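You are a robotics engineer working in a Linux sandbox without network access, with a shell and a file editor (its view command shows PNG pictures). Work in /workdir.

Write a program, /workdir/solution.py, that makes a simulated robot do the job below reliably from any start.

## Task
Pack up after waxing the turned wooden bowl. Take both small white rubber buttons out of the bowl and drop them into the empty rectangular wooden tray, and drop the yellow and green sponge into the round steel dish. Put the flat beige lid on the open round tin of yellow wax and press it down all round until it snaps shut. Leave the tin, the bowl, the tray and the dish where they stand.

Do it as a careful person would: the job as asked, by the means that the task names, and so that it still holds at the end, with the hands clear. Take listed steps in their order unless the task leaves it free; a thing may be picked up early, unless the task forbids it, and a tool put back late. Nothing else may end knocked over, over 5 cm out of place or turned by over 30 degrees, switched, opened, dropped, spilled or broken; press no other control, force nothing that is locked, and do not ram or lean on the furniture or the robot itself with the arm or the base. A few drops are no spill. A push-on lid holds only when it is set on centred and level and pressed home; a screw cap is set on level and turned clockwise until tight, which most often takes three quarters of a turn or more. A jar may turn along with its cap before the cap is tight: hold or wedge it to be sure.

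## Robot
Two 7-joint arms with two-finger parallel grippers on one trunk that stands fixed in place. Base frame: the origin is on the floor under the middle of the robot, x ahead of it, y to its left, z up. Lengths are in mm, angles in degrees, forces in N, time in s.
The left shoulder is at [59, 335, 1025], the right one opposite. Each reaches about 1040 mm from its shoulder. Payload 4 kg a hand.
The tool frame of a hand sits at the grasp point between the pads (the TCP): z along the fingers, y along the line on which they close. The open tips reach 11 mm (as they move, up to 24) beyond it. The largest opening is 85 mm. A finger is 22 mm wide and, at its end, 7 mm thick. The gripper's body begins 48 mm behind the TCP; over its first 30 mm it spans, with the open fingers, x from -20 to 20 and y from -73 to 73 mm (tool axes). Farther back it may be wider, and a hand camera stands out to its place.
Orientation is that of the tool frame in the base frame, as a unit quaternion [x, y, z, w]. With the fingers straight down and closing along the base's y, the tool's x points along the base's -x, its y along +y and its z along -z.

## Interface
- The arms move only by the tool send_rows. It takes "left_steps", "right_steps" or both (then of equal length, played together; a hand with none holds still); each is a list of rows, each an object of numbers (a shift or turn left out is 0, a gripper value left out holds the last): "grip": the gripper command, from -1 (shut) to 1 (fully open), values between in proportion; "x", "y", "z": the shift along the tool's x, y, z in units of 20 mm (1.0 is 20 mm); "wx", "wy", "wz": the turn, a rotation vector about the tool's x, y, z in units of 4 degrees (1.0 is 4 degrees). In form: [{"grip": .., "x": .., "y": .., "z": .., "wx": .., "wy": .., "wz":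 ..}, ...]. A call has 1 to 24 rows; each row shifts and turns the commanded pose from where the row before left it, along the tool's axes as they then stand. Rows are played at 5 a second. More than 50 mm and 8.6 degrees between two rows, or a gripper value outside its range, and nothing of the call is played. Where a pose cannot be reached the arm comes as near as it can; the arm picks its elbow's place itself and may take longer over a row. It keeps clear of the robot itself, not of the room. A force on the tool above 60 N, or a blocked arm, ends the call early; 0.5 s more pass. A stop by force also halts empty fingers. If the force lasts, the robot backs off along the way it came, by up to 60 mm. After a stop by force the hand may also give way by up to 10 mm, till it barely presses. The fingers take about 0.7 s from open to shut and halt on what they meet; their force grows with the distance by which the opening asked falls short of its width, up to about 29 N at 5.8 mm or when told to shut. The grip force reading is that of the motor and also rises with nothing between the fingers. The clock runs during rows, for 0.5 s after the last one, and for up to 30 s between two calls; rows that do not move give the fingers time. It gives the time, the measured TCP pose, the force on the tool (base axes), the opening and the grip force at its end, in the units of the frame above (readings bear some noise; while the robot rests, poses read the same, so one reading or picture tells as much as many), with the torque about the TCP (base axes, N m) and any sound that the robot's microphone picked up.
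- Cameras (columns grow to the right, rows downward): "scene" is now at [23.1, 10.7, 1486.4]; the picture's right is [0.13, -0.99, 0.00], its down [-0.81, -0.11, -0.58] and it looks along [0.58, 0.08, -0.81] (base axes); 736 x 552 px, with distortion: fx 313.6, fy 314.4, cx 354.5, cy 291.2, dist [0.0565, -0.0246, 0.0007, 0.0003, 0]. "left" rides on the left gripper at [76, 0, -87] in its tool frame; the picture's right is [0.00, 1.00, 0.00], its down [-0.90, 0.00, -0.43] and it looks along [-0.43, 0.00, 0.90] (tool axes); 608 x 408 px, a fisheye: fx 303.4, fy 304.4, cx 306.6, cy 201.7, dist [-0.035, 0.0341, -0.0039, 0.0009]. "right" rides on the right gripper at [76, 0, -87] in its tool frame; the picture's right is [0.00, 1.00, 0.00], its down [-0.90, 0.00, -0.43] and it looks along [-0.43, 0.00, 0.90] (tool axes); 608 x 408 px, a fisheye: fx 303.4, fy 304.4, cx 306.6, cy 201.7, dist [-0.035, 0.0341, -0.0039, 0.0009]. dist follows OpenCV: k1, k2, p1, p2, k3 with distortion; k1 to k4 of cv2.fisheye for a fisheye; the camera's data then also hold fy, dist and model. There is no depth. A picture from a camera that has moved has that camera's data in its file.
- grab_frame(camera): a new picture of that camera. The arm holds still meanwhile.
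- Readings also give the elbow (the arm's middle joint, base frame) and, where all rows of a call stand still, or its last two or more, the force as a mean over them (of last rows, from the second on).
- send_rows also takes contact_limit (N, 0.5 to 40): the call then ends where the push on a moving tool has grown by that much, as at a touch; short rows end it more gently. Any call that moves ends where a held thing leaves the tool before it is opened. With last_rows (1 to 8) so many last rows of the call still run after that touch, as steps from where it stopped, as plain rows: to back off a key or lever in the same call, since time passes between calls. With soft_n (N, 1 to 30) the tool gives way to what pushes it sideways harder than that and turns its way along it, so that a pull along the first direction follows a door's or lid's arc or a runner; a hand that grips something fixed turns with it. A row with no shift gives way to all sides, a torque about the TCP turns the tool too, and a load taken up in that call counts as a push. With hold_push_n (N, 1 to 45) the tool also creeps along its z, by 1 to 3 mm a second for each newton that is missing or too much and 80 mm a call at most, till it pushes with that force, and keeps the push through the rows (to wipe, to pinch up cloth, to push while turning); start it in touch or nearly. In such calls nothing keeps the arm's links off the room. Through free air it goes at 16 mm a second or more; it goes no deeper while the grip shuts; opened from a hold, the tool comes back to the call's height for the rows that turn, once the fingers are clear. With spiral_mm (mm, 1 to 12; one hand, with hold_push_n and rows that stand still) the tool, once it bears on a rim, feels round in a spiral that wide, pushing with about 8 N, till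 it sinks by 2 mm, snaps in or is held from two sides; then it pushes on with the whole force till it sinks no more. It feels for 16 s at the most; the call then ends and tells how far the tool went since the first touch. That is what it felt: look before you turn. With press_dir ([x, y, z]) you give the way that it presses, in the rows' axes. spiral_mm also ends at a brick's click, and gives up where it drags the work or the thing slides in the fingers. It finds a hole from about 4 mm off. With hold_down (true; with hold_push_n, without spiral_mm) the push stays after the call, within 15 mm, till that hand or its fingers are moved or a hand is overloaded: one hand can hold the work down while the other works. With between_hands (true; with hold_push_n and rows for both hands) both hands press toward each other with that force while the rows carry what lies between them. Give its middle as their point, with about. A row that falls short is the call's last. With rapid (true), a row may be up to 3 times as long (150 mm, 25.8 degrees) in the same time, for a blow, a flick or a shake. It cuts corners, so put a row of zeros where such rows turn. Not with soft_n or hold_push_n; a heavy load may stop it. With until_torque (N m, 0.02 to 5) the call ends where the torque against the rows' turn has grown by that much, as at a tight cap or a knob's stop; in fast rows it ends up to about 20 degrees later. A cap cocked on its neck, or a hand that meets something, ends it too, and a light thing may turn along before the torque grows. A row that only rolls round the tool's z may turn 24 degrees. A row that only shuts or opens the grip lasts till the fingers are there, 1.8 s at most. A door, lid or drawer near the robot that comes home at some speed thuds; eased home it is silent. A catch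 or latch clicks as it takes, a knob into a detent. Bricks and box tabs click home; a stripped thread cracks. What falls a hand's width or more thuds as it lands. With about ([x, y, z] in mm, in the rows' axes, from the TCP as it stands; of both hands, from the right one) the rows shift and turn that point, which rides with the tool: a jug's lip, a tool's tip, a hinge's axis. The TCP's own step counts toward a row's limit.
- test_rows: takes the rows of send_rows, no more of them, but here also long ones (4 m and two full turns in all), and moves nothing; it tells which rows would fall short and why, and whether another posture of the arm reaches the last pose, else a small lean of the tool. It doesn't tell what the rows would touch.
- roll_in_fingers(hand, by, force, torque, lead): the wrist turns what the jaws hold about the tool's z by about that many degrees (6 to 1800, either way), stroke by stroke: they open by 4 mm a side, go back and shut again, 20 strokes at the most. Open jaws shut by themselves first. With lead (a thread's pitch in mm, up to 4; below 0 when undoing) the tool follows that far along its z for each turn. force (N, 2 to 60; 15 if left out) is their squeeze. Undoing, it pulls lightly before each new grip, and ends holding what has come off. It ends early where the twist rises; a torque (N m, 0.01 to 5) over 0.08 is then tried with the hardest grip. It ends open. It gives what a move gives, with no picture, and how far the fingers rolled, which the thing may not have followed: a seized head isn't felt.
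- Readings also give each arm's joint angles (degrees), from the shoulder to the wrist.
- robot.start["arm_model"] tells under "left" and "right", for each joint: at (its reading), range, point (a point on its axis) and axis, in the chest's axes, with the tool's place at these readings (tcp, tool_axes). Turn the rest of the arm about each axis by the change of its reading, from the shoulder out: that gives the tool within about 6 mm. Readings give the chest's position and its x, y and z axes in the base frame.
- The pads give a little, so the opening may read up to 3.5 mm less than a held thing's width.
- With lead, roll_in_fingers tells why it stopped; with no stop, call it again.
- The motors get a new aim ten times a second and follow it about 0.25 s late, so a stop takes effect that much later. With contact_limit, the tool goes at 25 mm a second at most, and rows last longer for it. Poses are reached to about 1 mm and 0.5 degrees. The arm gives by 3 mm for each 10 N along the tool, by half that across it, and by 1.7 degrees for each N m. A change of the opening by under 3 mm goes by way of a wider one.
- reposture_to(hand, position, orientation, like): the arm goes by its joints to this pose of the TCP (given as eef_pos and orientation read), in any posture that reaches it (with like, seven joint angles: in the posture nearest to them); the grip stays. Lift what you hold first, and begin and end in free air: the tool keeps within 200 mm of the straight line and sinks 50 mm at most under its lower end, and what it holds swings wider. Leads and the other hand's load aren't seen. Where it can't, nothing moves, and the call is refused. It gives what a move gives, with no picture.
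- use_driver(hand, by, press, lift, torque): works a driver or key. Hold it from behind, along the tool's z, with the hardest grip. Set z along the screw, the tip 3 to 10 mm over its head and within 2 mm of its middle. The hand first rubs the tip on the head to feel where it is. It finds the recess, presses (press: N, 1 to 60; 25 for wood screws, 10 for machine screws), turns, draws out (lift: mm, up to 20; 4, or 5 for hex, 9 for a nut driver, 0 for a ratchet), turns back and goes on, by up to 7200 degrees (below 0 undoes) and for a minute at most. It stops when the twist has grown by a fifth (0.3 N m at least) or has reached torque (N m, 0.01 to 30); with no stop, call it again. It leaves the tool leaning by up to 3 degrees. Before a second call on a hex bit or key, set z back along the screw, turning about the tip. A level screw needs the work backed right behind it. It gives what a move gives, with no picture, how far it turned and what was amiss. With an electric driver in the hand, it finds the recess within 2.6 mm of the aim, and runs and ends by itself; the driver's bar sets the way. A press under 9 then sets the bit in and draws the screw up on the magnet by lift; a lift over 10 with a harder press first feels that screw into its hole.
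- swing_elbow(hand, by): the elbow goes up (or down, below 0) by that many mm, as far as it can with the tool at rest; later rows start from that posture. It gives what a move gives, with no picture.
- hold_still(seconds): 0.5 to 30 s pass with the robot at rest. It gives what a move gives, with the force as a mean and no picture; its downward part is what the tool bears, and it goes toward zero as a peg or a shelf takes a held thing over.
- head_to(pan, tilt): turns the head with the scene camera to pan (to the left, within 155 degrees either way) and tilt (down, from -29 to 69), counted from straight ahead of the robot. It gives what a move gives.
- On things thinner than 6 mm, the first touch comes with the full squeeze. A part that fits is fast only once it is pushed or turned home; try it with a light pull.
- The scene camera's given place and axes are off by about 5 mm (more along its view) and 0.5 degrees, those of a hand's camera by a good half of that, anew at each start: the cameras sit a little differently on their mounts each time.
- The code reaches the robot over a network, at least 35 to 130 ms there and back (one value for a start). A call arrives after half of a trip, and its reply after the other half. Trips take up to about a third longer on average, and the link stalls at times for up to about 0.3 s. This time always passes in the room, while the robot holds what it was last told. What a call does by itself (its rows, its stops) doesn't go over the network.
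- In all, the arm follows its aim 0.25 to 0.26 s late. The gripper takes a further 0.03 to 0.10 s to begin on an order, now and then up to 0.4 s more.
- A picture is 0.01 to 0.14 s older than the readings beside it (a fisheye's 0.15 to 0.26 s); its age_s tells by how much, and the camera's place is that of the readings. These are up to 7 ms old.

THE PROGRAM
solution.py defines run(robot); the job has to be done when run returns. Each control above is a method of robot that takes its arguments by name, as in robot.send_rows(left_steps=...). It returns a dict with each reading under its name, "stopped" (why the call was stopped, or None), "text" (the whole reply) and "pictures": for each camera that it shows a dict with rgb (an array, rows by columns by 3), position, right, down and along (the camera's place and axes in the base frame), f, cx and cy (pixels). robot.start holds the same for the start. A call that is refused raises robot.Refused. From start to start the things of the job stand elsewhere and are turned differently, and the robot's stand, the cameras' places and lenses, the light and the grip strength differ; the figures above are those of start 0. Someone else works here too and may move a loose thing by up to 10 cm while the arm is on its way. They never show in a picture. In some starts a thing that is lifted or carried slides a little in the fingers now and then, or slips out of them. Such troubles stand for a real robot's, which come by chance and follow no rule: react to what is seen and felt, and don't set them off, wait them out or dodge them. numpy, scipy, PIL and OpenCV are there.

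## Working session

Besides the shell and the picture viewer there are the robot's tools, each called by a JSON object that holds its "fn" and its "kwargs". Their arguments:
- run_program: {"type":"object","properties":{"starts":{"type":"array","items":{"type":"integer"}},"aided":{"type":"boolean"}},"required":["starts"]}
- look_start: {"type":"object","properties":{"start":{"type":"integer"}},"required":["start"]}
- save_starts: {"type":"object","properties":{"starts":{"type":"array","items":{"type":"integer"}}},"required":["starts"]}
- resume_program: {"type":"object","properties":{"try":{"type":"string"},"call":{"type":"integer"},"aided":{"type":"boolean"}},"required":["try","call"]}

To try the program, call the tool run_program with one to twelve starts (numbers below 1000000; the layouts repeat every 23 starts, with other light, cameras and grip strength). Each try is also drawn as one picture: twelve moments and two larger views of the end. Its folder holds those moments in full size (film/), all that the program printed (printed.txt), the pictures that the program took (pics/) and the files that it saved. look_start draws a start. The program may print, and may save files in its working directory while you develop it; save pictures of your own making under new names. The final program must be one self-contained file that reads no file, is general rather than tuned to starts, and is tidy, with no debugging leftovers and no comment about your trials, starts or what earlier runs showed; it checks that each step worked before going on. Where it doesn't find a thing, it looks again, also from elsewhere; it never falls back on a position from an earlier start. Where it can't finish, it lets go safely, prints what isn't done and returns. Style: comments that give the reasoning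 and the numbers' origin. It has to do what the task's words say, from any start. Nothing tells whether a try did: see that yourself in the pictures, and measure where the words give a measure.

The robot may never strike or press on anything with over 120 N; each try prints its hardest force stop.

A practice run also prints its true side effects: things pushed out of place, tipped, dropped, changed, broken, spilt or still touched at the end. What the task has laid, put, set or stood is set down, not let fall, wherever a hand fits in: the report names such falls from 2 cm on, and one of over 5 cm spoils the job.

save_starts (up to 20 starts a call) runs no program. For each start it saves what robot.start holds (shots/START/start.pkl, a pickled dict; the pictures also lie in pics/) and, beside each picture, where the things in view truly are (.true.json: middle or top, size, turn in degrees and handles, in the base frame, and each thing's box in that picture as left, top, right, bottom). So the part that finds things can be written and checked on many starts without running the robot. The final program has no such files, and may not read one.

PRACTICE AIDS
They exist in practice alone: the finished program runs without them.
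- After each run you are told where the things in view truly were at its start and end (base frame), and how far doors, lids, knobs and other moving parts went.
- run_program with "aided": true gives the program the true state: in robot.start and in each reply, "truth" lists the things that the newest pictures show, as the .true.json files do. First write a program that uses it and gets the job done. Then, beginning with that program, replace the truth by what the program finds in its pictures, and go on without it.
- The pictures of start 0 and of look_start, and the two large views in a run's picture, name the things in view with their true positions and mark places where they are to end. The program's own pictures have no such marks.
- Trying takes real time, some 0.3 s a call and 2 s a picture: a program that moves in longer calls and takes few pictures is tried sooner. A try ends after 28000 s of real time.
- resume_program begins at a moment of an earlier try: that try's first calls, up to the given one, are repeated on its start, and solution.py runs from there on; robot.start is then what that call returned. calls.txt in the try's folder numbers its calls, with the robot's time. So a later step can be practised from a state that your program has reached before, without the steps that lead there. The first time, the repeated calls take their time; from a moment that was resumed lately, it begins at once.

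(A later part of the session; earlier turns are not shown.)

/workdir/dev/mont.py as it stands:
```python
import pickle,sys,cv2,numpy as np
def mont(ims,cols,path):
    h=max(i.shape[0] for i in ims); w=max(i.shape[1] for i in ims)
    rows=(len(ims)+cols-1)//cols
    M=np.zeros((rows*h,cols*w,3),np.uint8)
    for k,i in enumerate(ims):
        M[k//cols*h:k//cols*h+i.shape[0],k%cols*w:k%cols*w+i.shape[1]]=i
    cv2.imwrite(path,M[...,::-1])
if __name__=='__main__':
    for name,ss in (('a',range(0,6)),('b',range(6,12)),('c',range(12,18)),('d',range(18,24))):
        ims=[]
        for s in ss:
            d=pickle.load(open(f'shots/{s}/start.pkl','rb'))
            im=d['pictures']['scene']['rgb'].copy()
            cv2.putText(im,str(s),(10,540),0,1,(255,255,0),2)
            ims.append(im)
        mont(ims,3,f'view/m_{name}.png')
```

```bash
cd /workdir; python3 - <<'E'
import pickle,numpy as np
for s in range(0,40,2):
    d=pickle.load(open(f'shots/{s}/start.pkl','rb'))
    print(s,d['left_joint angles'][6],d['right_joint angles'][6],d['left_orientation'],d['right_orientation'],[(p['f'],p['cx'],p['cy'],p['rgb'].shape[:2]) for p in d['pictures'].values()][:2])
E
cat > dev/motion.py <<'E'
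import cv2
import numpy as np
from scipy import ndimage
from scipy.optimize import least_squares
from scipy.spatial.transform import Rotation

UP = np.array([0.0, 0.0, 1.0])
SHOULDER = {"left": np.array([59.0, 335.0, 1025.0]), "right": np.array([59.0, -335.0, 1025.0])}
WRIST_TO_TCP = 310.0
WRIST_REACH = 716.0
CAMERA_AT = np.array([76.0, 0.0, -87.0])


def heading(degrees):
    return np.array([np.cos(np.radians(degrees)), np.sin(np.radians(degrees)), 0.0])


def bearing(vector):
    return float(np.degrees(np.arctan2(vector[1], vector[0])))


def wrap(degrees, period=360.0):
    return (degrees + period / 2) % period - period / 2


def turn(rotation_vector):
    return Rotation.from_rotvec(rotation_vector, degrees=True).as_matrix()


def attitude(spin, lean=(0.0, 0.0)):
    upright = np.column_stack([heading(spin), heading(spin - 90), -UP])
    return turn([lean[1], -lean[0], 0.0]) @ upright


def spin_and_lean(axes):
    z = axes[:, 2]
    lean = np.degrees(np.arccos(np.clip(-z[2], -1, 1))) * heading(bearing(z))[:2]
    return bearing(turn([-lean[1], lean[0], 0.0]) @ axes[:, 0]), lean


def tip_reach(opening):
    return float(np.interp(opening, [0, 20, 30, 50, 70, 85], [23.8, 23.9, 23.4, 20.8, 16.2, 10.8]))


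def reach_to_spare(hand, position, axes):
    return WRIST_REACH - np.linalg.norm(position - WRIST_TO_TCP * axes[:, 2] - SHOULDER[hand])


class Arms:
    def __init__(self, robot):
        self.robot = robot
        self.now = robot.start

    def pose(self, hand):
        return (np.array(self.now[hand + "_eef_pos"], float),
                Rotation.from_quat(self.now[hand + "_orientation"]).as_matrix())

    def send(self, rows, **options):
        count = len(next(iter(rows.values())))
        for first in range(0, count, 24):
            self.now = self.robot.send_rows(
                **{hand + "_steps": steps[first:first + 24] for hand, steps in rows.items()}, **options)
            if self.now["stopped"]:
                return False
        return True

    def path(self, hand, position, axes):
        start, start_axes = self.pose(hand)
        (spin0, lean0), (spin1, lean1) = spin_and_lean(start_axes), spin_and_lean(axes)
        wrist = self.now[hand + "_joint angles"][6] * (1 if hand == "right" else -1)
        front0, front1 = bearing(start - SHOULDER[hand]), bearing(position - SHOULDER[hand])
        spin0 = front0 + wrist + wrap(spin0 - front0 - wrist)
        spin1 = front1 + wrap(spin1 - front1)
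        angle = abs(spin1 - spin0) + np.linalg.norm(lean1 - lean0)
        def at(t):
            return start + t * (position - start), attitude(spin0 + t * (spin1 - spin0), lean0 + t * (lean1 - lean0))
        return at, np.linalg.norm(position - start), angle

    def move(self, goals, step=40.0, opening=None, **options):
        paths = {hand: self.path(hand, *goal) for hand, goal in goals.items()}
        count = int(np.ceil(max(max(length / step, angle / 8.0, 1) for _, length, angle in paths.values())))
        rows = {}
        for hand, (at, _, _) in paths.items():
            poses = [at(k / count) for k in range(count + 1)]
            rows[hand] = [row_between(*a, *b) for a, b in zip(poses, poses[1:])]
            if opening and hand in opening:
                rows[hand][0]["grip"] = opening[hand] / 42.5 - 1
        return self.send(rows, **options)


def row_between(position, axes, next_position, next_axes):
    shift = axes.T @ (next_position - position) / 20.0
    twist = Rotation.from_matrix(axes.T @ next_axes).as_rotvec(degrees=True) / 4.0
    return dict(zip(("x", "y", "z", "wx", "wy", "wz"), map(float, [*shift, *twist])))


def look_pose(hand, target, distance, spin=0.0, lean=12.0, aim=8.0):
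    front = bearing(target - SHOULDER[hand])
    for tilt in np.arange(lean, 66.0, 3.0):
        axes = attitude(front + spin, tilt * heading(front)[:2])
        sight = axes @ turn([0, aim - 25.5, 0]) @ UP
        position = target - distance * sight - axes @ CAMERA_AT
        if reach_to_spare(hand, position, axes) > 0:
            break
    return position, axes
E
cat > dev/e5.py <<'E'
import pickle
np.set_printoptions(precision=1,suppress=True,linewidth=200)
def run(robot):
    a=Arms(robot); T={}; n=[0]
    def upd(tr):
        for t in tr or []:
            k=t['name']
            if k in T and 'button' not in k and 'plywood' not in k and np.linalg.norm(T[k]-t['centre'])>3: print('MOVED',k,T[k],t['centre'],a.now['clock'])
            T[k]=np.array(t['centre'])
    def snap(cam,name):
        rep=robot.grab_frame(camera=cam); pic=dict(rep['pictures'][cam]); pic['truth']=rep['truth']; upd(rep['truth'])
        pic['now']={k:v for k,v in a.now.items() if k not in('pictures','truth')}; pic['cam']=cam
        n[0]+=1; pickle.dump(pic,open(f'snap_{n[0]:02d}_{cam}_{name}.pkl','wb'))
    def go(h,pose):
        ok=a.move({h:pose}); p,R=a.pose(h)
        e=np.degrees(Rotation.from_matrix(R.T@pose[1]).magnitude())
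        if not ok or np.linalg.norm(p-pose[0])>5 or e>2: print('BAD',h,pose[0],p,e,a.now['stopped'],a.now[h+'_joint angles'])
    upd(robot.start['truth'])
    park={h:(np.array([330,s*620,1130.]),attitude(s*20)) for h,s in (('left',1),('right',-1))}
    a.move(park); print(a.now['left_joint angles'],a.now['right_joint angles'],a.now['left_eef_pos'],a.now['right_eef_pos'])
    a.now=robot.head_to(pan=4,tilt=45)
    snap('scene','all')
    tin=T['tin of beeswax polish']+[0,0,11]; bowl=T['waxing sponge']+[0,18,0]
    go('left',look_pose('left',T['button tray'],260)); snap('left','tray')
    for sp,d in ((-80,200),(0,190),(80,200),(0,260)):
        go('left',look_pose('left',tin,d,sp)); snap('left','tin')
    go('left',look_pose('left',bowl,250)); snap('left','bowl')
    go('left',look_pose('left',bowl,190)); snap('left','bowl')
    go('left',look_pose('left',bowl,200,60)); snap('left','bowl')
    go('left',park['left'])
    for sp,d in ((-90,200),(0,190),(90,200),(0,260)):
        go('right',look_pose('right',tin,d,sp)); snap('right','tin')
    go('right',look_pose('right',T['steel parts dish'],250)); snap('right','dish')
    go('right',look_pose('right',bowl,230)); snap('right','bowl')
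    go('right',look_pose('right',T.get('wax tin lid',bowl+[-170,-440,0]),280)); snap('right','lid')
E
cat dev/motion.py dev/e5.py > solution.py
```

```text
0 155.5 -136.2 [0.0, 1.0, 0.0, 0.0] [0.0, 1.0, 0.0, 0.0] [(313.6, 354.5, 291.2, (552, 736)), (303.4, 306.6, 201.7, (408, 608))]
2 150.1 148.8 [0.0, 1.0, 0.0, 0.0] [0.0, 1.0, 0.0, 0.0] [(342.3, 354.5, 291.2, (552, 736)), (303.4, 306.6, 201.7, (408, 608))]
4 132.4 146.8 [0.0, 1.0, -0.001, 0.001] [0.0, 1.0, 0.0, 0.0] [(320.5, 354.5, 291.2, (552, 736)), (303.4, 306.6, 201.7, (408, 608))]
6 142.0 151.7 [0.0, 1.0, 0.0, 0.0] [0.0, 1.0, 0.0, 0.0] [(351.8, 354.5, 291.2, (552, 736)), (303.4, 306.6, 201.7, (408, 608))]
8 155.4 -133.0 [0.0, 1.0, 0.0, 0.0] [0.0, 1.0, 0.0, 0.0] [(305.7, 354.5, 291.2, (552, 736)), (303.4, 306.6, 201.7, (408, 608))]
10 144.5 145.9 [0.0, 1.0, 0.0, 0.0] [0.0, 1.0, 0.0, 0.0] [(351.8, 354.5, 291.2, (552, 736)), (303.4, 306.6, 201.7, (408, 608))]
12 147.0 -131.5 [0.0, 1.0, 0.0, 0.0] [0.0, 1.0, 0.0, 0.0] [(377.3, 354.5, 291.2, (552, 736)), (303.4, 306.6, 201.7, (408, 608))]
14 145.5 -138.2 [0.0, 1.0, 0.0, 0.0] [0.0, 1.0, 0.0, 0.0] [(319.7, 354.5, 291.2, (552, 736)), (303.4, 306.6, 201.7, (408, 608))]
16 149.6 -135.6 [0.0, 1.0, 0.0, 0.0] [0.0, 1.0, 0.0, 0.0] [(334.3, 354.5, 291.2, (552, 736)), (303.4, 306.6, 201.7, (408, 608))]
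18 150.3 -135.9 [0.0, 1.0, 0.0, 0.0] [0.0, 1.0, 0.0, 0.0] [(322.3, 354.5, 291.2, (552, 736)), (303.4, 306.6, 201.7, (408, 608))]
20 158.0 148.1 [0.0, 1.0, 0.0, 0.0] [0.0, 1.0, 0.0, 0.0] [(370.3, 354.5, 291.2, (552, 736)), (303.4, 306.6, 201.7, (408, 608))]
22 150.0 146.0 [0.0, 1.0, 0.0, 0.0] [0.0, 1.0, 0.0, 0.0] [(312.5, 354.5, 291.2, (552, 736)), (303.4, 306.6, 201.7, (408, 608))]
24 151.3 148.4 [0.0, 1.0, 0.001, 0.002] [0.0, 1.0, 0.0, 0.0] [(378.9, 354.5, 291.2, (552, 736)), (303.4, 306.6, 201.7, (408, 608))]
26 150.5 136.8 [0.0, 1.0, 0.0, 0.0] [0.0, 1.0, 0.0, 0.0] [(339.1, 354.5, 291.2, (552, 736)), (303.4, 306.6, 201.7, (408, 608))]
28 146.4 -136.2 [0.0, 1.0, 0.0, 0.0] [0.0, 1.0, 0.0, 0.0] [(335.6, 354.5, 291.2, (552, 736)), (303.4, 306.6, 201.7, (408, 608))]
30 150.9 147.9 [0.0, 1.0, 0.0, 0.0] [0.0, 1.0, 0.0, 0.0] [(371.2, 354.5, 291.2, (552, 736)), (303.4, 306.6, 201.7, (408, 608))]
32 137.2 149.9 [0.0, 1.0, -0.001, 0.001] [0.0, 1.0, 0.0, 0.001] [(306.8, 354.5, 291.2, (552, 736)), (303.4, 306.6, 201.7, (408, 608))]
34 148.1 140.6 [0.0, 1.0, 0.0, 0.0] [0.0, 1.0, 0.0, 0.0] [(356.9, 354.5, 291.2, (552, 736)), (303.4, 306.6, 201.7, (408, 608))]
36 132.6 141.1 [-0.001, 1.0, -0.001, 0.001] [0.0, 1.0, 0.0, 0.0] [(386.9, 354.5, 291.2, (552, 736)), (303.4, 306.6, 201.7, (408, 608))]
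38 145.9 -131.8 [0.0, 1.0, 0.0, 0.0] [0.0, 1.0, 0.0, 0.0] [(354.2, 354.5, 291.2, (552, 736)), (303.4, 306.6, 201.7, (408, 608))]
```

{"fn": "run_program", "kwargs": {"starts": [0,1,3,4], "aided": true}}

```text
start 0: the program ran to its end; ended at 56 s after 35 calls; force stops 0; side effects: none; picture: runs/008_start0/film.png
truly, at the start (base frame, mm): tin of beeswax polish middle [584.0, -123.0, 927.0], turned -99.0 degrees; rubber gripping button middle [678.0, 180.0, 874.0], turned -90.0 degrees; button tray middle [581.0, 534.0, 863.0], turned 89.0 degrees; rubber gripping button middle [722.0, 180.0, 874.0], turned -90.0 degrees; waxing sponge middle [700.0, 132.0, 870.0]; steel parts dish middle [771.0, -133.0, 873.0], turned -115.0 degrees; turned cherry bowl middle [700.0, 150.0, 882.0], turned -90.0 degrees; drilled plywood strip middle [550.0, -550.0, 858.0], turned -90.0 degrees; cherry bowl blank middle [580.0, -100.0, 882.0], turned -90.0 degrees
truly, at the end (base frame, mm): tin of beeswax polish middle [584.0, -123.0, 927.0], turned -99.0 degrees; rubber gripping button middle [678.0, 180.0, 874.0], turned -90.0 degrees; button tray middle [581.0, 534.0, 863.0], turned 89.0 degrees; rubber gripping button middle [722.0, 180.0, 874.0], turned -90.0 degrees; waxing sponge middle [700.0, 132.0, 870.0]; steel parts dish middle [771.0, -133.0, 873.0], turned -115.0 degrees; wax tin lid middle [530.0, -290.0, 855.0], turned -90.0 degrees; cherry bowl blank middle [580.0, -100.0, 882.0], turned -90.0 degrees; drilled plywood strip middle [735.0, -350.0, 858.0], turned -94.0 degrees; drilled plywood strip middle [550.0, -550.0, 858.0], turned -90.0 degrees; finishing drawer middle [629.0, -440.0, 719.0], slid to 0.0 (shut 0.0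, open 330.0); press ram middle [899.0, -360.0, 1054.0], slid to 0.0 (shut 0.0, open 29.0); slotted anvil plate middle [885.0, -361.0, 898.0], turned to 0.0 degrees (shut 0.0, open 270.0)
truly, parts that move: fixings drawer slides from 0 (shut) to 330 (open) mm: 0 at the start, 0 to 0 on the way, 0 at the end; drill stop button slides from 0 (shut) to 3 (open) mm: -0 at the start, -0 to -0 on the way, -0 at the end; drill spindle turns from 0 (shut) to 360 (open) degrees: 0 at the start, 0 to 0 on the way, 0 at the end; drill start button slides from 0 (shut) to 3 (open) mm: -0 at the start, -0 to -0 on the way, -0 at the end; drill table slides from 0 (shut) to 32 (open) mm: 0 at the start, 0 to 0 on the way, 0 at the end; tool drawer slides from 0 (shut) to 330 (open) mm: 0 at the start, 0 to 0 on the way, 0 at the end; fourth plywood jaw slides from 0 (shut) to 18 (open) mm: -0 at the start, -0 to -0 on the way, -0 at the end; third plywood jaw slides from 0 (shut) to 18 (open) mm: 0 at the start, 0 to 0 on the way, 0 at the end
[-43.1, 11.1, 5.6, 78.7, -1.1, 90.4, 28.5] [-28.0, 11.5, 25.0, 79.0, -5.0, 90.8, 32.6] [328.8, 619.8, 1129.1] [330.3, -619.9, 1129.4]

start 1: the program ran to its end; ended at 56 s after 35 calls; force stops 0; side effects: none; picture: runs/008_start1/film.png
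truly, at the start (base frame, mm): tin of beeswax polish middle [663.0, -154.0, 927.0], turned -178.0 degrees; rubber gripping button middle [778.0, 130.0, 874.0], turned -90.0 degrees; button tray middle [601.0, 391.0, 863.0], turned -70.0 degrees; rubber gripping button middle [822.0, 130.0, 874.0], turned -90.0 degrees; waxing sponge middle [800.0, 82.0, 870.0]; steel parts dish middle [880.0, -170.0, 873.0], turned -90.0 degrees
truly, at the end (base frame, mm): tin of beeswax polish middle [663.0, -154.0, 927.0], turned -178.0 degrees; rubber gripping button middle [778.0, 130.0, 874.0], turned -90.0 degrees; button tray middle [601.0, 391.0, 863.0], turned -70.0 degrees; rubber gripping button middle [822.0, 130.0, 874.0], turned -90.0 degrees; waxing sponge middle [800.0, 82.0, 870.0]; steel parts dish middle [880.0, -170.0, 873.0], turned -90.0 degrees; wax tin lid middle [630.0, -340.0, 855.0], turned -90.0 degrees; cherry bowl blank middle [680.0, -150.0, 882.0], turned -90.0 degrees; drilled plywood strip middle [835.0, -400.0, 858.0], turned -94.0 degrees; drilled plywood strip middle [650.0, -600.0, 858.0], turned -90.0 degrees; finishing drawer middle [729.0, -490.0, 719.0], slid to 0.0 (shut 0.0, open 330.0); press ram middle [999.0, -410.0, 1054.0], slid to 0.0 (shut 0.0, open 29.0); slotted anvil plate middle [985.0, -411.0, 898.0], turned to 0.0 degrees (shut 0.0, open 270.0)
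truly, parts that move: fixings drawer slides from 0 (shut) to 330 (open) mm: 0 at the start, 0 to 0 on the way, 0 at the end; tool drawer slides from 0 (shut) to 330 (open) mm: 0 at the start, 0 to 0 on the way, 0 at the end; third plywood jaw slides from 0 (shut) to 18 (open) mm: 0 at the start, 0 to 0 on the way, 0 at the end; fourth plywood jaw slides from 0 (shut) to 18 (open) mm: -0 at the start, -0 to -0 on the way, -0 at the end; second plywood jaw slides from 0 (shut) to 18 (open) mm: 0 at the start, 0 to 0 on the way, 0 at the end; press ram slides from 0 (shut) to 29 (open) mm: 0 at the start, 0 to 0 on the way, 0 at the end; slotted anvil plate turns from 0 (shut) to 270 (open) degrees: 0 at the start, 0 to 0 on the way, 0 at the end; finishing drawer slides from 0 (shut) to 330 (open) mm: 0 at the start, 0 to 0 on the way, 0 at the end
[-16.8, 12.9, 40.4, 79.2, -8.3, 91.2, 36.3] [-16.5, 12.3, 39.9, 79.6, -7.7, 91.1, 35.5] [330.6, 621.7, 1128.5] [329.3, -618.7, 1129.5]
MOVED pronged t-nut [1116.  142.  950.] [1135.0, 122.0, 950.0] 52.5

start 3: the program ran to its end; ended at 55 s after 35 calls; force stops 0; side effects: none; picture: runs/008_start3/film.png
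truly, at the start (base frame, mm): tin of beeswax polish middle [609.0, -129.0, 927.0], turned -88.0 degrees; rubber gripping button middle [728.0, 130.0, 874.0], turned -90.0 degrees; button tray middle [627.0, 396.0, 863.0], turned 160.0 degrees; rubber gripping button middle [772.0, 130.0, 874.0], turned -90.0 degrees; waxing sponge middle [750.0, 82.0, 870.0]; steel parts dish middle [830.0, -170.0, 873.0], turned -90.0 degrees; cherry bowl blank middle [630.0, -150.0, 882.0], turned -90.0 degrees; wax tin lid middle [580.0, -340.0, 855.0], turned -90.0 degrees; turned cherry bowl middle [750.0, 100.0, 882.0], turned -90.0 degrees
truly, at the end (base frame, mm): tin of beeswax polish middle [609.0, -129.0, 927.0], turned -88.0 degrees; rubber gripping button middle [728.0, 130.0, 874.0], turned -90.0 degrees; button tray middle [627.0, 396.0, 863.0], turned 160.0 degrees; rubber gripping button middle [772.0, 130.0, 874.0], turned -90.0 degrees; waxing sponge middle [750.0, 82.0, 870.0]; steel parts dish middle [830.0, -170.0, 873.0], turned -90.0 degrees; wax tin lid middle [580.0, -340.0, 855.0], turned -90.0 degrees; cherry bowl blank middle [630.0, -150.0, 882.0], turned -90.0 degrees; drilled plywood strip middle [785.0, -400.0, 858.0], turned -94.0 degrees; drilled plywood strip middle [600.0, -600.0, 858.0], turned -90.0 degrees; finishing drawer middle [679.0, -490.0, 719.0], slid to 0.0 (shut 0.0, open 330.0); press ram middle [949.0, -410.0, 1054.0], slid to 0.0 (shut 0.0, open 29.0); slotted anvil plate middle [935.0, -411.0, 898.0], turned to 0.0 degrees (shut 0.0, open 270.0)
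truly, parts that move: fixings drawer slides from 0 (shut) to 330 (open) mm: 0 at the start, 0 to 0 on the way, 0 at the end; drill stop button slides from 0 (shut) to 3 (open) mm: -0 at the start, -0 to -0 on the way, -0 at the end; tool drawer slides from 0 (shut) to 330 (open) mm: 0 at the start, 0 to 0 on the way, 0 at the end; third plywood jaw slides from 0 (shut) to 18 (open) mm: 0 at the start, 0 to 0 on the way, 0 at the end; fourth plywood jaw slides from 0 (shut) to 18 (open) mm: -0 at the start, -0 to -0 on the way, -0 at the end; second plywood jaw slides from 0 (shut) to 18 (open) mm: 0 at the start, 0 to 0 on the way, 0 at the end; press ram slides from 0 (shut) to 29 (open) mm: 0 at the start, 0 to 0 on the way, 0 at the end; slotted anvil plate turns from 0 (shut) to 270 (open) degrees: 0 at the start, 0 to 0 on the way, 0 at the end
[-39.5, 11.5, 10.2, 78.1, -2.1, 90.7, 29.6] [-38.4, 11.1, 11.4, 78.9, -2.3, 90.2, 29.5] [331.3, 622.2, 1130.4] [330.5, -620.3, 1129.3]
BAD right [704.5  71.3 991.1] [703.2  74.7 994.7] 0.40751524249655907 None [26.0, 54.2, -22.6, 36.4, 21.3, 70.6, -7.7]

start 4: the program ran to its end; ended at 58 s after 35 calls; force stops 0; side effects: none; picture: runs/008_start4/film.png
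truly, at the start (base frame, mm): tin of beeswax polish middle [674.0, -77.0, 927.0], turned 9.0 degrees; rubber gripping button middle [778.0, 180.0, 874.0], turned -90.0 degrees; button tray middle [635.0, 584.0, 863.0], turned -107.0 degrees; rubber gripping button middle [822.0, 180.0, 874.0], turned -90.0 degrees; waxing sponge middle [800.0, 132.0, 870.0]; steel parts dish middle [858.0, -71.0, 873.0], turned 81.0 degrees; cherry bowl blank middle [680.0, -100.0, 882.0], turned -90.0 degrees; wax tin lid middle [630.0, -290.0, 855.0], turned -90.0 degrees
truly, at the end (base frame, mm): tin of beeswax polish middle [674.0, -77.0, 927.0], turned 9.0 degrees; rubber gripping button middle [778.0, 180.0, 874.0], turned -90.0 degrees; button tray middle [635.0, 584.0, 863.0], turned -107.0 degrees; rubber gripping button middle [822.0, 180.0, 874.0], turned -90.0 degrees; waxing sponge middle [800.0, 132.0, 870.0]; steel parts dish middle [858.0, -71.0, 873.0], turned 81.0 degrees; wax tin lid middle [630.0, -290.0, 855.0], turned -90.0 degrees; cherry bowl blank middle [680.0, -100.0, 882.0], turned -90.0 degrees; drilled plywood strip middle [835.0, -350.0, 858.0], turned -94.0 degrees; drilled plywood strip middle [650.0, -550.0, 858.0], turned -90.0 degrees; finishing drawer middle [729.0, -440.0, 719.0], slid to 0.0 (shut 0.0, open 330.0); press ram middle [999.0, -360.0, 1054.0], slid to 0.0 (shut 0.0, open 29.0); slotted anvil plate middle [985.0, -361.0, 898.0], turned to 0.0 degrees (shut 0.0, open 270.0)
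truly, parts that move: fixings drawer slides from 0 (shut) to 330 (open) mm: 0 at the start, 0 to 0 on the way, 0 at the end; drill stop button slides from 0 (shut) to 3 (open) mm: -0 at the start, -0 to -0 on the way, -0 at the end; drill spindle turns from 0 (shut) to 360 (open) degrees: 0 at the start, 0 to 0 on the way, 0 at the end; drill start button slides from 0 (shut) to 3 (open) mm: -0 at the start, -0 to -0 on the way, -0 at the end; tool drawer slides from 0 (shut) to 330 (open) mm: 0 at the start, 0 to 0 on the way, 0 at the end; third plywood jaw slides from 0 (shut) to 18 (open) mm: 0 at the start, 0 to 0 on the way, 0 at the end; fourth plywood jaw slides from 0 (shut) to 18 (open) mm: -0 at the start, -0 to -0 on the way, -0 at the end; second plywood jaw slides from 0 (shut) to 18 (open) mm: 0 at the start, 0 to 0 on the way, 0 at the end
[-78.6, 15.3, -43.1, 77.4, 10.3, 91.2, 16.9] [-37.3, 11.0, 12.6, 78.9, -2.5, 90.2, 29.9] [330.2, 618.9, 1130.7] [330.7, -619.8, 1129.7]
MOVED pronged t-nut [1116.  192.  950.] [1135.0, 172.0, 950.0] 54.6
```

```bash
cd /workdir; cat > dev/cam.py <<'E'
class View:
    def __init__(self, picture, mount=None):
        self.picture = picture
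        self.rgb = np.asarray(picture["rgb"], np.float32)
        self.place(np.zeros(6) if mount is None else mount)

    def place(self, mount):
        p = self.picture
        axes = np.column_stack([p["right"], p["down"], p["along"]])
        self.eye = np.asarray(p["position"], float) + axes @ mount[:3]
        self.axes = axes @ turn(mount[3:])

    def pixels(self, points):
        p = self.picture
        local = (np.asarray(points, float) - self.eye) @ self.axes
        x, y, z = local[..., 0], local[..., 1], local[..., 2]
        k = p["dist"]
        if p["model"] == "fisheye":
            r = np.hypot(x, y) + 1e-9
            a = np.arctan2(r, z)
            a2 = a * a
            scale = a * (1 + a2 * (k[0] + a2 * (k[1] + a2 * (k[2] + a2 * k[3])))) / r
            u, v = x * scale, y * scale
        else:
            x, y = x / z, y / z
            r2 = np.minimum(x * x + y * y, 2.5)
            scale = 1 + r2 * (k[0] + r2 * (k[1] + r2 * k[4]))
            u = x * scale + 2 * k[2] * x * y + k[3] * (r2 + 2 * x * x)
            v = y * scale + k[2] * (r2 + 2 * y * y) + 2 * k[3] * x * y
        return np.stack([p["cx"] + p["f"] * u, p["cy"] + p["fy"] * v], -1)

    def rays(self, pixels):
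        p = self.picture
        matrix = np.array([[p["f"], 0, p["cx"]], [0, p["fy"], p["cy"]], [0, 0, 1.0]])
        undo = cv2.fisheye.undistortPoints if p["model"] == "fisheye" else cv2.undistortPoints
        flat = undo(np.asarray(pixels, float).reshape(-1, 1, 2), matrix, np.asarray(p["dist"], float))[:, 0]
        return np.column_stack([flat, np.ones(len(flat))]) @ self.axes.T

    def on_level(self, pixels, z):
        rays = self.rays(pixels)
        return self.eye + rays * ((z - self.eye[2]) / rays[:, 2])[:, None]

    def sample(self, points, image=None):
        uv = self.pixels(points).astype(np.float32)
        return cv2.remap(self.rgb if image is None else image, uv[..., 0], uv[..., 1], cv2.INTER_LINEAR)
E
cat > dev/ld.py <<'E'
import pickle,glob,sys
sys.path.insert(0,'/workdir/dev')
from mont import mont
def load(pat): return [(f,pickle.load(open(f,'rb'))) for f in sorted(glob.glob('/workdir/runs/'+pat))]
def tr(pic,name): return [t for t in pic['truth'] if name in t['name']]
E
cat > dev/t1.py <<'E'
exec(open('dev/motion.py').read()); exec(open('dev/cam.py').read()); exec(open('dev/ld.py').read())
ims=[]
for f,p in load('008_start[14]/snap*tin.pkl')[:16]:
    v=View(p); c=np.array(tr(p,'tin of')[0]['centre'])+[0,0,11]
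    a=np.radians(np.arange(0,360,1.)); r=np.arange(38,52,0.2)
    P=c+r[:,None,None]*np.stack([np.cos(a),np.sin(a),0*a],-1)[None]
    ims.append(cv2.resize(v.sample(P),None,fx=2.5,fy=1.5).astype(np.uint8))
mont(ims,2,'view/a.png')
mont([p['rgb'] for f,p in load('008_start1/snap*.pkl') if 'scene' not in f and 'tin' not in f],3,'view/b.png')
E
python3 dev/t1.py
```

```text
(no output)
```

View /workdir/view/a.png

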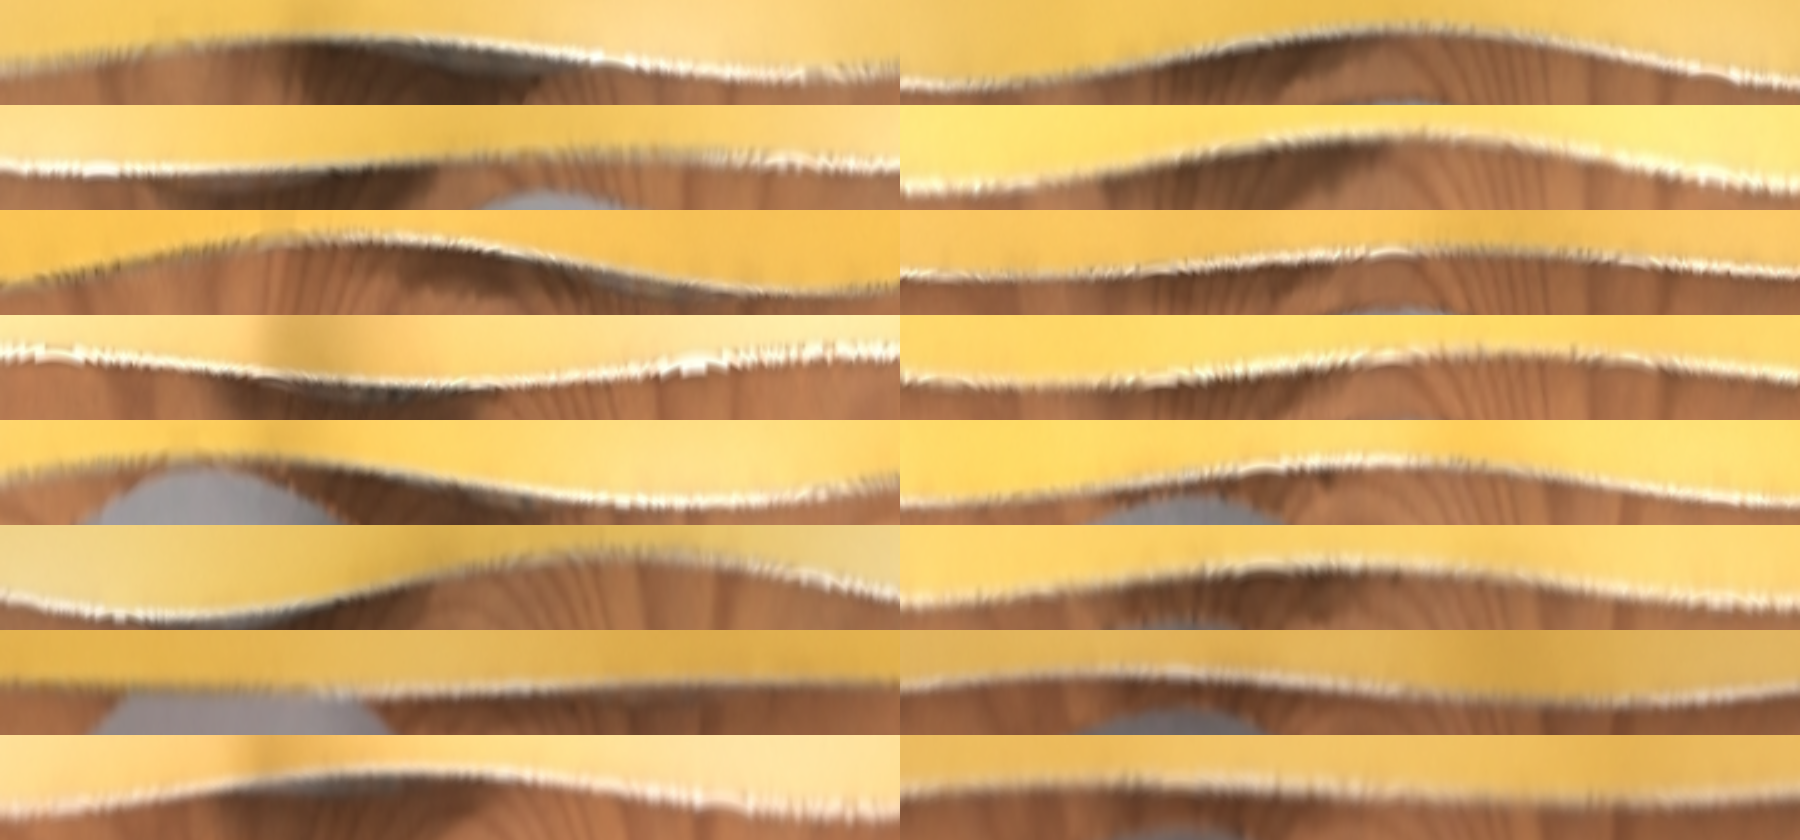

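View /workdir/view/b.png

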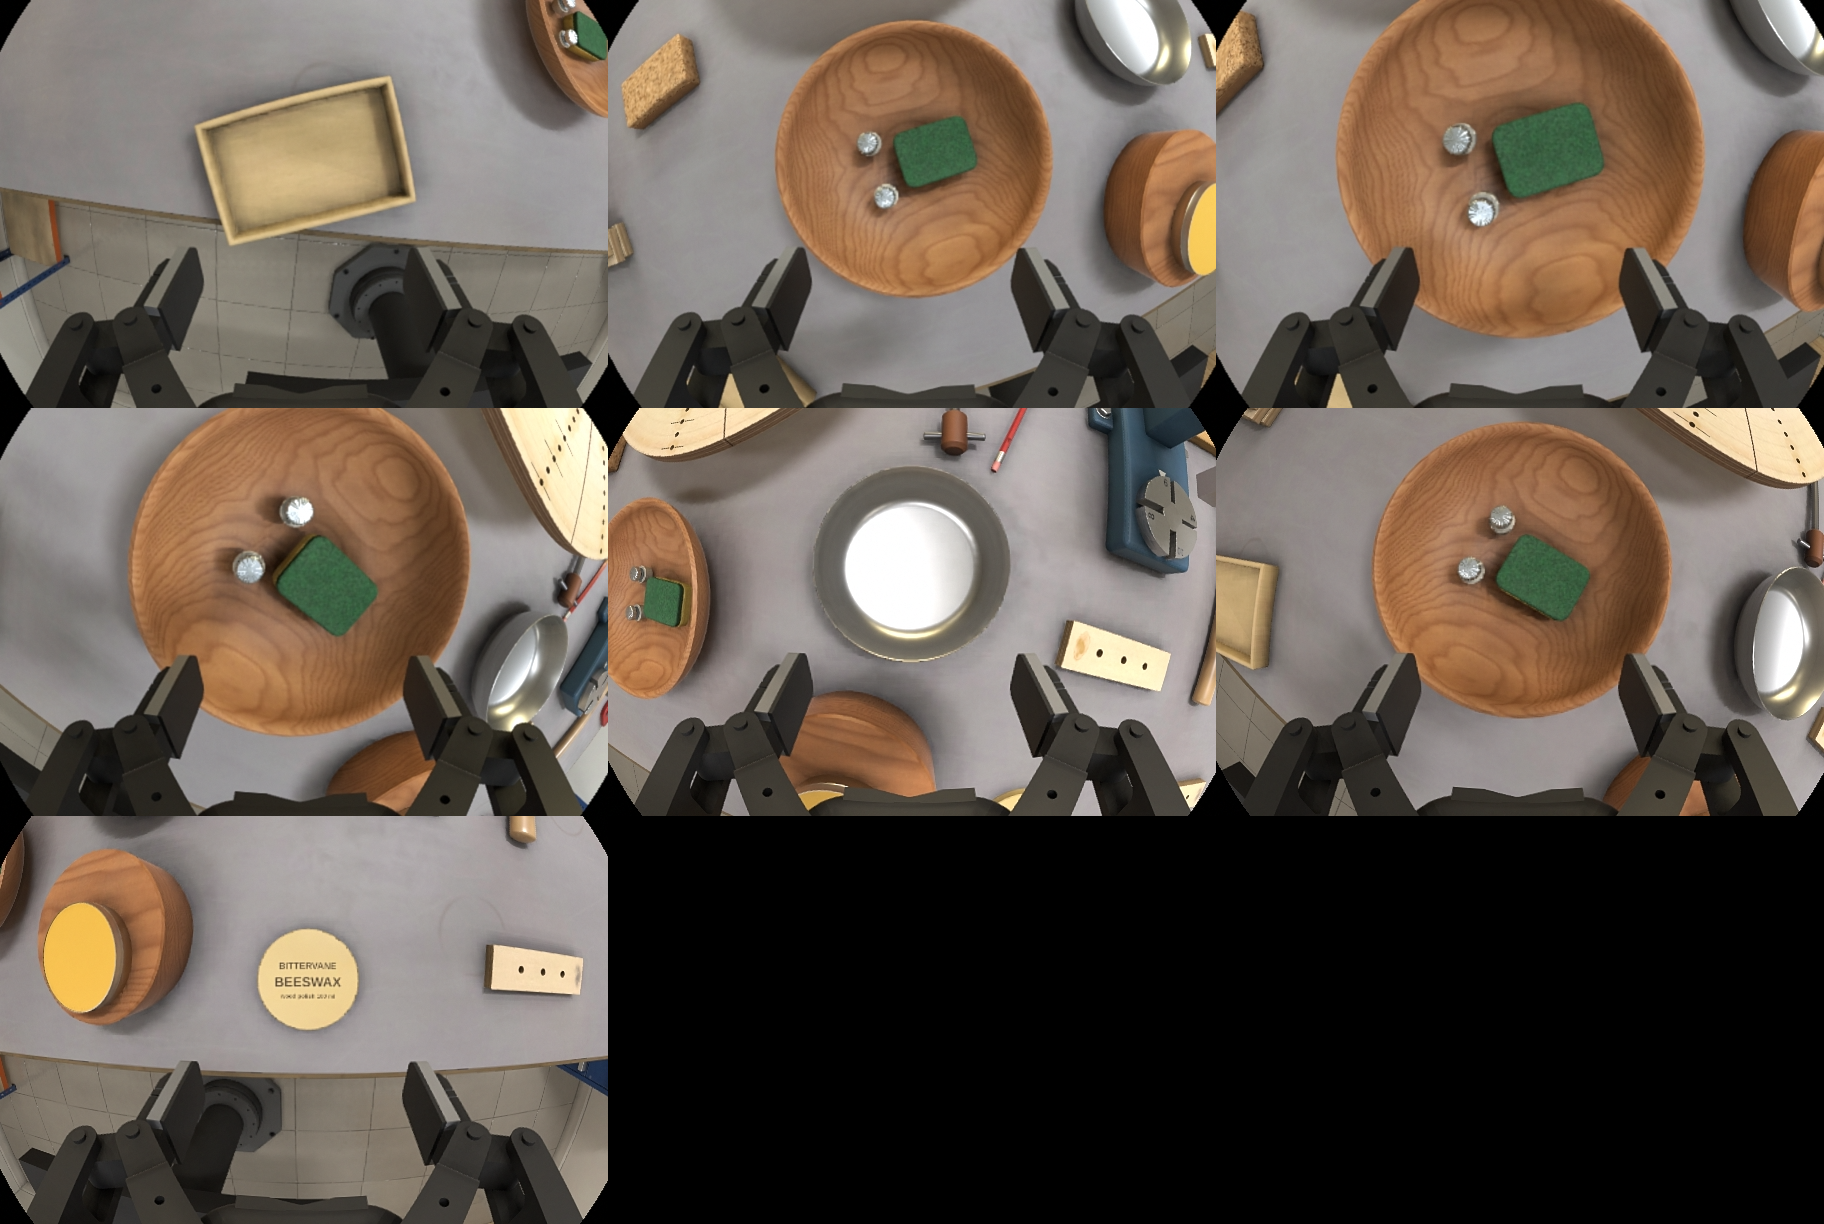

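```bash
cd /workdir; cat > dev/t2.py <<'E'
exec(open('dev/motion.py').read()); exec(open('dev/cam.py').read()); exec(open('dev/ld.py').read())
np.set_printoptions(precision=2,suppress=True,linewidth=200)
def edge(v,c,R,span):
    a=np.radians(np.arange(0,360,2.)); r=np.arange(R-span,R+span,0.2)
    P=c+r[None,:,None]*np.stack([np.cos(a),np.sin(a),0*a],-1)[:,None]
    s=v.sample(P); y=s[...,1]-s[...,2]
    g=-ndimage.gaussian_filter1d(y,2.5,axis=1,order=1,mode='nearest')
    k=g.argmax(1)
    return v.pixels(P[np.arange(len(a)),k])
for st in (0,1,3,4):
  for h in ('left','right'):
    L=load(f'008_start{st}/snap*{h}_tin.pkl')
    c=np.array(tr(L[0][1],'tin of')[0]['centre'])+[0,0,11]
    V=[View(p) for f,p in L]; E=[edge(v,c,43,7) for v in V]
    def res(x,R=None):
        out=[]
        for v,e in zip(V,E):
            v.place(x[:6]); out.append(np.linalg.norm(v.on_level(e,x[8])[:,:2]-x[6:8],axis=1)-(x[9] if R is None else R))
        return np.concatenate(out+[x[:3]/3*0.5,x[3:6]/0.3*0.5])
    s=least_squares(res,np.r_[np.zeros(6),c,43],loss='soft_l1',f_scale=0.3)
    r=res(s.x)[:-6].reshape(4,-1); a=np.radians(np.arange(0,360,2.))
    print(st,h,s.x[:6],s.x[6:9]-c,s.x[9].round(2),'rms',r.std().round(2),'per view',np.hypot(2*(r*np.cos(a)).mean(1),2*(r*np.sin(a)).mean(1)),r.mean(1))
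E
python3 dev/t2.py
```

```text
0 left [-0.6   3.46  0.53  0.26 -0.17 -0.01] [ 0.07  0.26 -1.1 ] 43.65 rms 0.13 per view [0.09 0.12 0.09 0.03] [ 0.03  0.   -0.02 -0.02]
0 right [-2.39  2.91 -1.9  -0.06  0.54  0.02] [-0.56 -1.7   6.03] 42.83 rms 0.13 per view [0.08 0.09 0.08 0.02] [ 0.05 -0.01 -0.05  0.01]
1 left [ -0.15  19.2  -26.89   1.23   0.59  -0.24] [-7.29  6.63 33.02] 43.78 rms 0.6 per view [0.82 0.98 0.71 0.13] [-0.36  0.05  0.34 -0.06]
1 right [ 0.25  4.6  -1.97  0.07  0.6  -0.64] [-1.19 -1.62  7.1 ] 43.48 rms 0.16 per view [0.15 0.18 0.13 0.02] [ 0.12 -0.1  -0.01 -0.02]
3 left [ -1.71 -32.61  54.56  -2.32   1.14  -2.43] [  8.25  -7.15 -53.23] 43.28 rms 0.42 per view [0.4  0.65 0.62 0.02] [-0.13 -0.07  0.31 -0.01]
3 right [ -6.   -17.24  35.05  -0.15   1.58  -3.06] [  9.51   3.53 -42.59] 44.2 rms 0.18 per view [0.17 0.23 0.21 0.02] [ 0.01  0.02 -0.09  0.04]
4 left [ 3.06 10.42 -0.2   0.98 -0.57  0.19] [-2.89  2.6  12.75] 42.87 rms 0.16 per view [0.09 0.08 0.1  0.06] [-0.    0.01 -0.03  0.01]
4 right [ -2.18 -20.08  41.82  -0.13   0.31  -0.01] [  8.92   3.2  -40.86] 43.66 rms 0.25 per view [0.17 0.16 0.31 0.07] [ 0.19  0.01 -0.31  0.04]
```

```bash
cd /workdir; sed -i 's|x\[:3\]/3\*0.5,x\[3:6\]/0.3\*0.5\])|x[:3]/3*1.5,x[3:6]/0.3*1.5,[(x[8]-938)*10]])|; s|res(s.x)\[:-6\]|res(s.x)[:-7]|; s|,loss=.soft_l1.,f_scale=0.3||' dev/t2.py; python3 dev/t2.py
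python3 - <<'E'
s=open('/workdir/dev/e5.py').read()
s=s.replace("        rep=robot.grab_frame","        a.now=robot.hold_still(seconds=0.5)\n        rep=robot.grab_frame")
s=s.replace("if k in T and 'button' not in k and 'plywood' not in k and","if k in T and any(w in k for w in ('tin','tray','dish','bowl','sponge')) and 'button' not in k[-6:] and")
s=s.replace("""for sp,d in ((-80,200),(0,190),(80,200),(0,260)):
        go('left',look_pose('left',tin,d,sp)); snap('left','tin')""","""for sp,d,l in ((-80,200,12),(0,190,12),(80,200,12),(0,190,55),(0,260,12)):
        go('left',look_pose('left',tin,d,sp,l)); snap('left','tin')""")
s=s.replace("""for sp,d in ((-90,200),(0,190),(90,200),(0,260)):
        go('right',look_pose('right',tin,d,sp)); snap('right','tin')""","""for sp,d,l in ((-90,200,0),(0,180,0),(90,170,0),(0,190,50),(0,260,20)):
        go('right',look_pose('right',tin,d,sp,l)); snap('right','tin')""")
s=s.replace("print(a.now['left_joint angles'],a.now['right_joint angles'],a.now['left_eef_pos'],a.now['right_eef_pos'])","")
open('/workdir/dev/e5.py','w').write(s)
E
cat dev/motion.py dev/e5.py > solution.py
```

```text
0 left [-0.7   3.56 -0.16  0.18 -0.14 -0.02] [-0.11  0.42 -0.  ] 43.57 rms 0.14 per view [0.08 0.15 0.08 0.08] [ 0.03 -0.01 -0.02 -0.  ]
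0 right [-1.87  0.52  2.31 -0.04  0.39  0.05] [ 0.62 -1.21  0.01] 43.12 rms 0.15 per view [0.13 0.06 0.12 0.12] [ 0.07  0.02 -0.05 -0.04]
1 left [ 0.9   0.04  1.15 -0.13  0.24  0.01] [ 1.14 -0.12  0.01] 44.41 rms 0.62 per view [0.83 0.98 0.83 0.4 ] [-0.23  0.04  0.38 -0.19]
1 right [0.62 1.61 2.81 0.04 0.4  0.01] [ 0.26 -1.16  0.01] 43.85 rms 0.18 per view [0.14 0.22 0.15 0.07] [ 0.15 -0.07  0.   -0.09]
3 left [-0.53 -1.23  4.51 -0.12  0.43 -0.01] [-0.38  0.53  0.01] 43.52 rms 0.49 per view [0.64 0.93 0.63 0.12] [-0.16  0.05  0.23 -0.12]
3 right [-5.18  1.41 -1.39  0.    0.9   0.01] [ 0.99  0.48 -0.01] 43.59 rms 0.29 per view [0.35 0.36 0.35 0.3 ] [ 0.01 -0.04 -0.13  0.16]
4 left [ 2.62  2.06  7.16  0.05 -0.41  0.  ] [-0.18  0.75  0.03] 43.77 rms 0.26 per view [0.31 0.36 0.31 0.18] [ 0.06  0.06  0.04 -0.17]
4 right [-2.23 -1.71  3.13 -0.03  0.32  0.02] [ 0.94 -0.08  0.01] 43.85 rms 0.29 per view [0.25 0.4  0.3  0.02] [ 0.22  0.04 -0.28  0.02]
```

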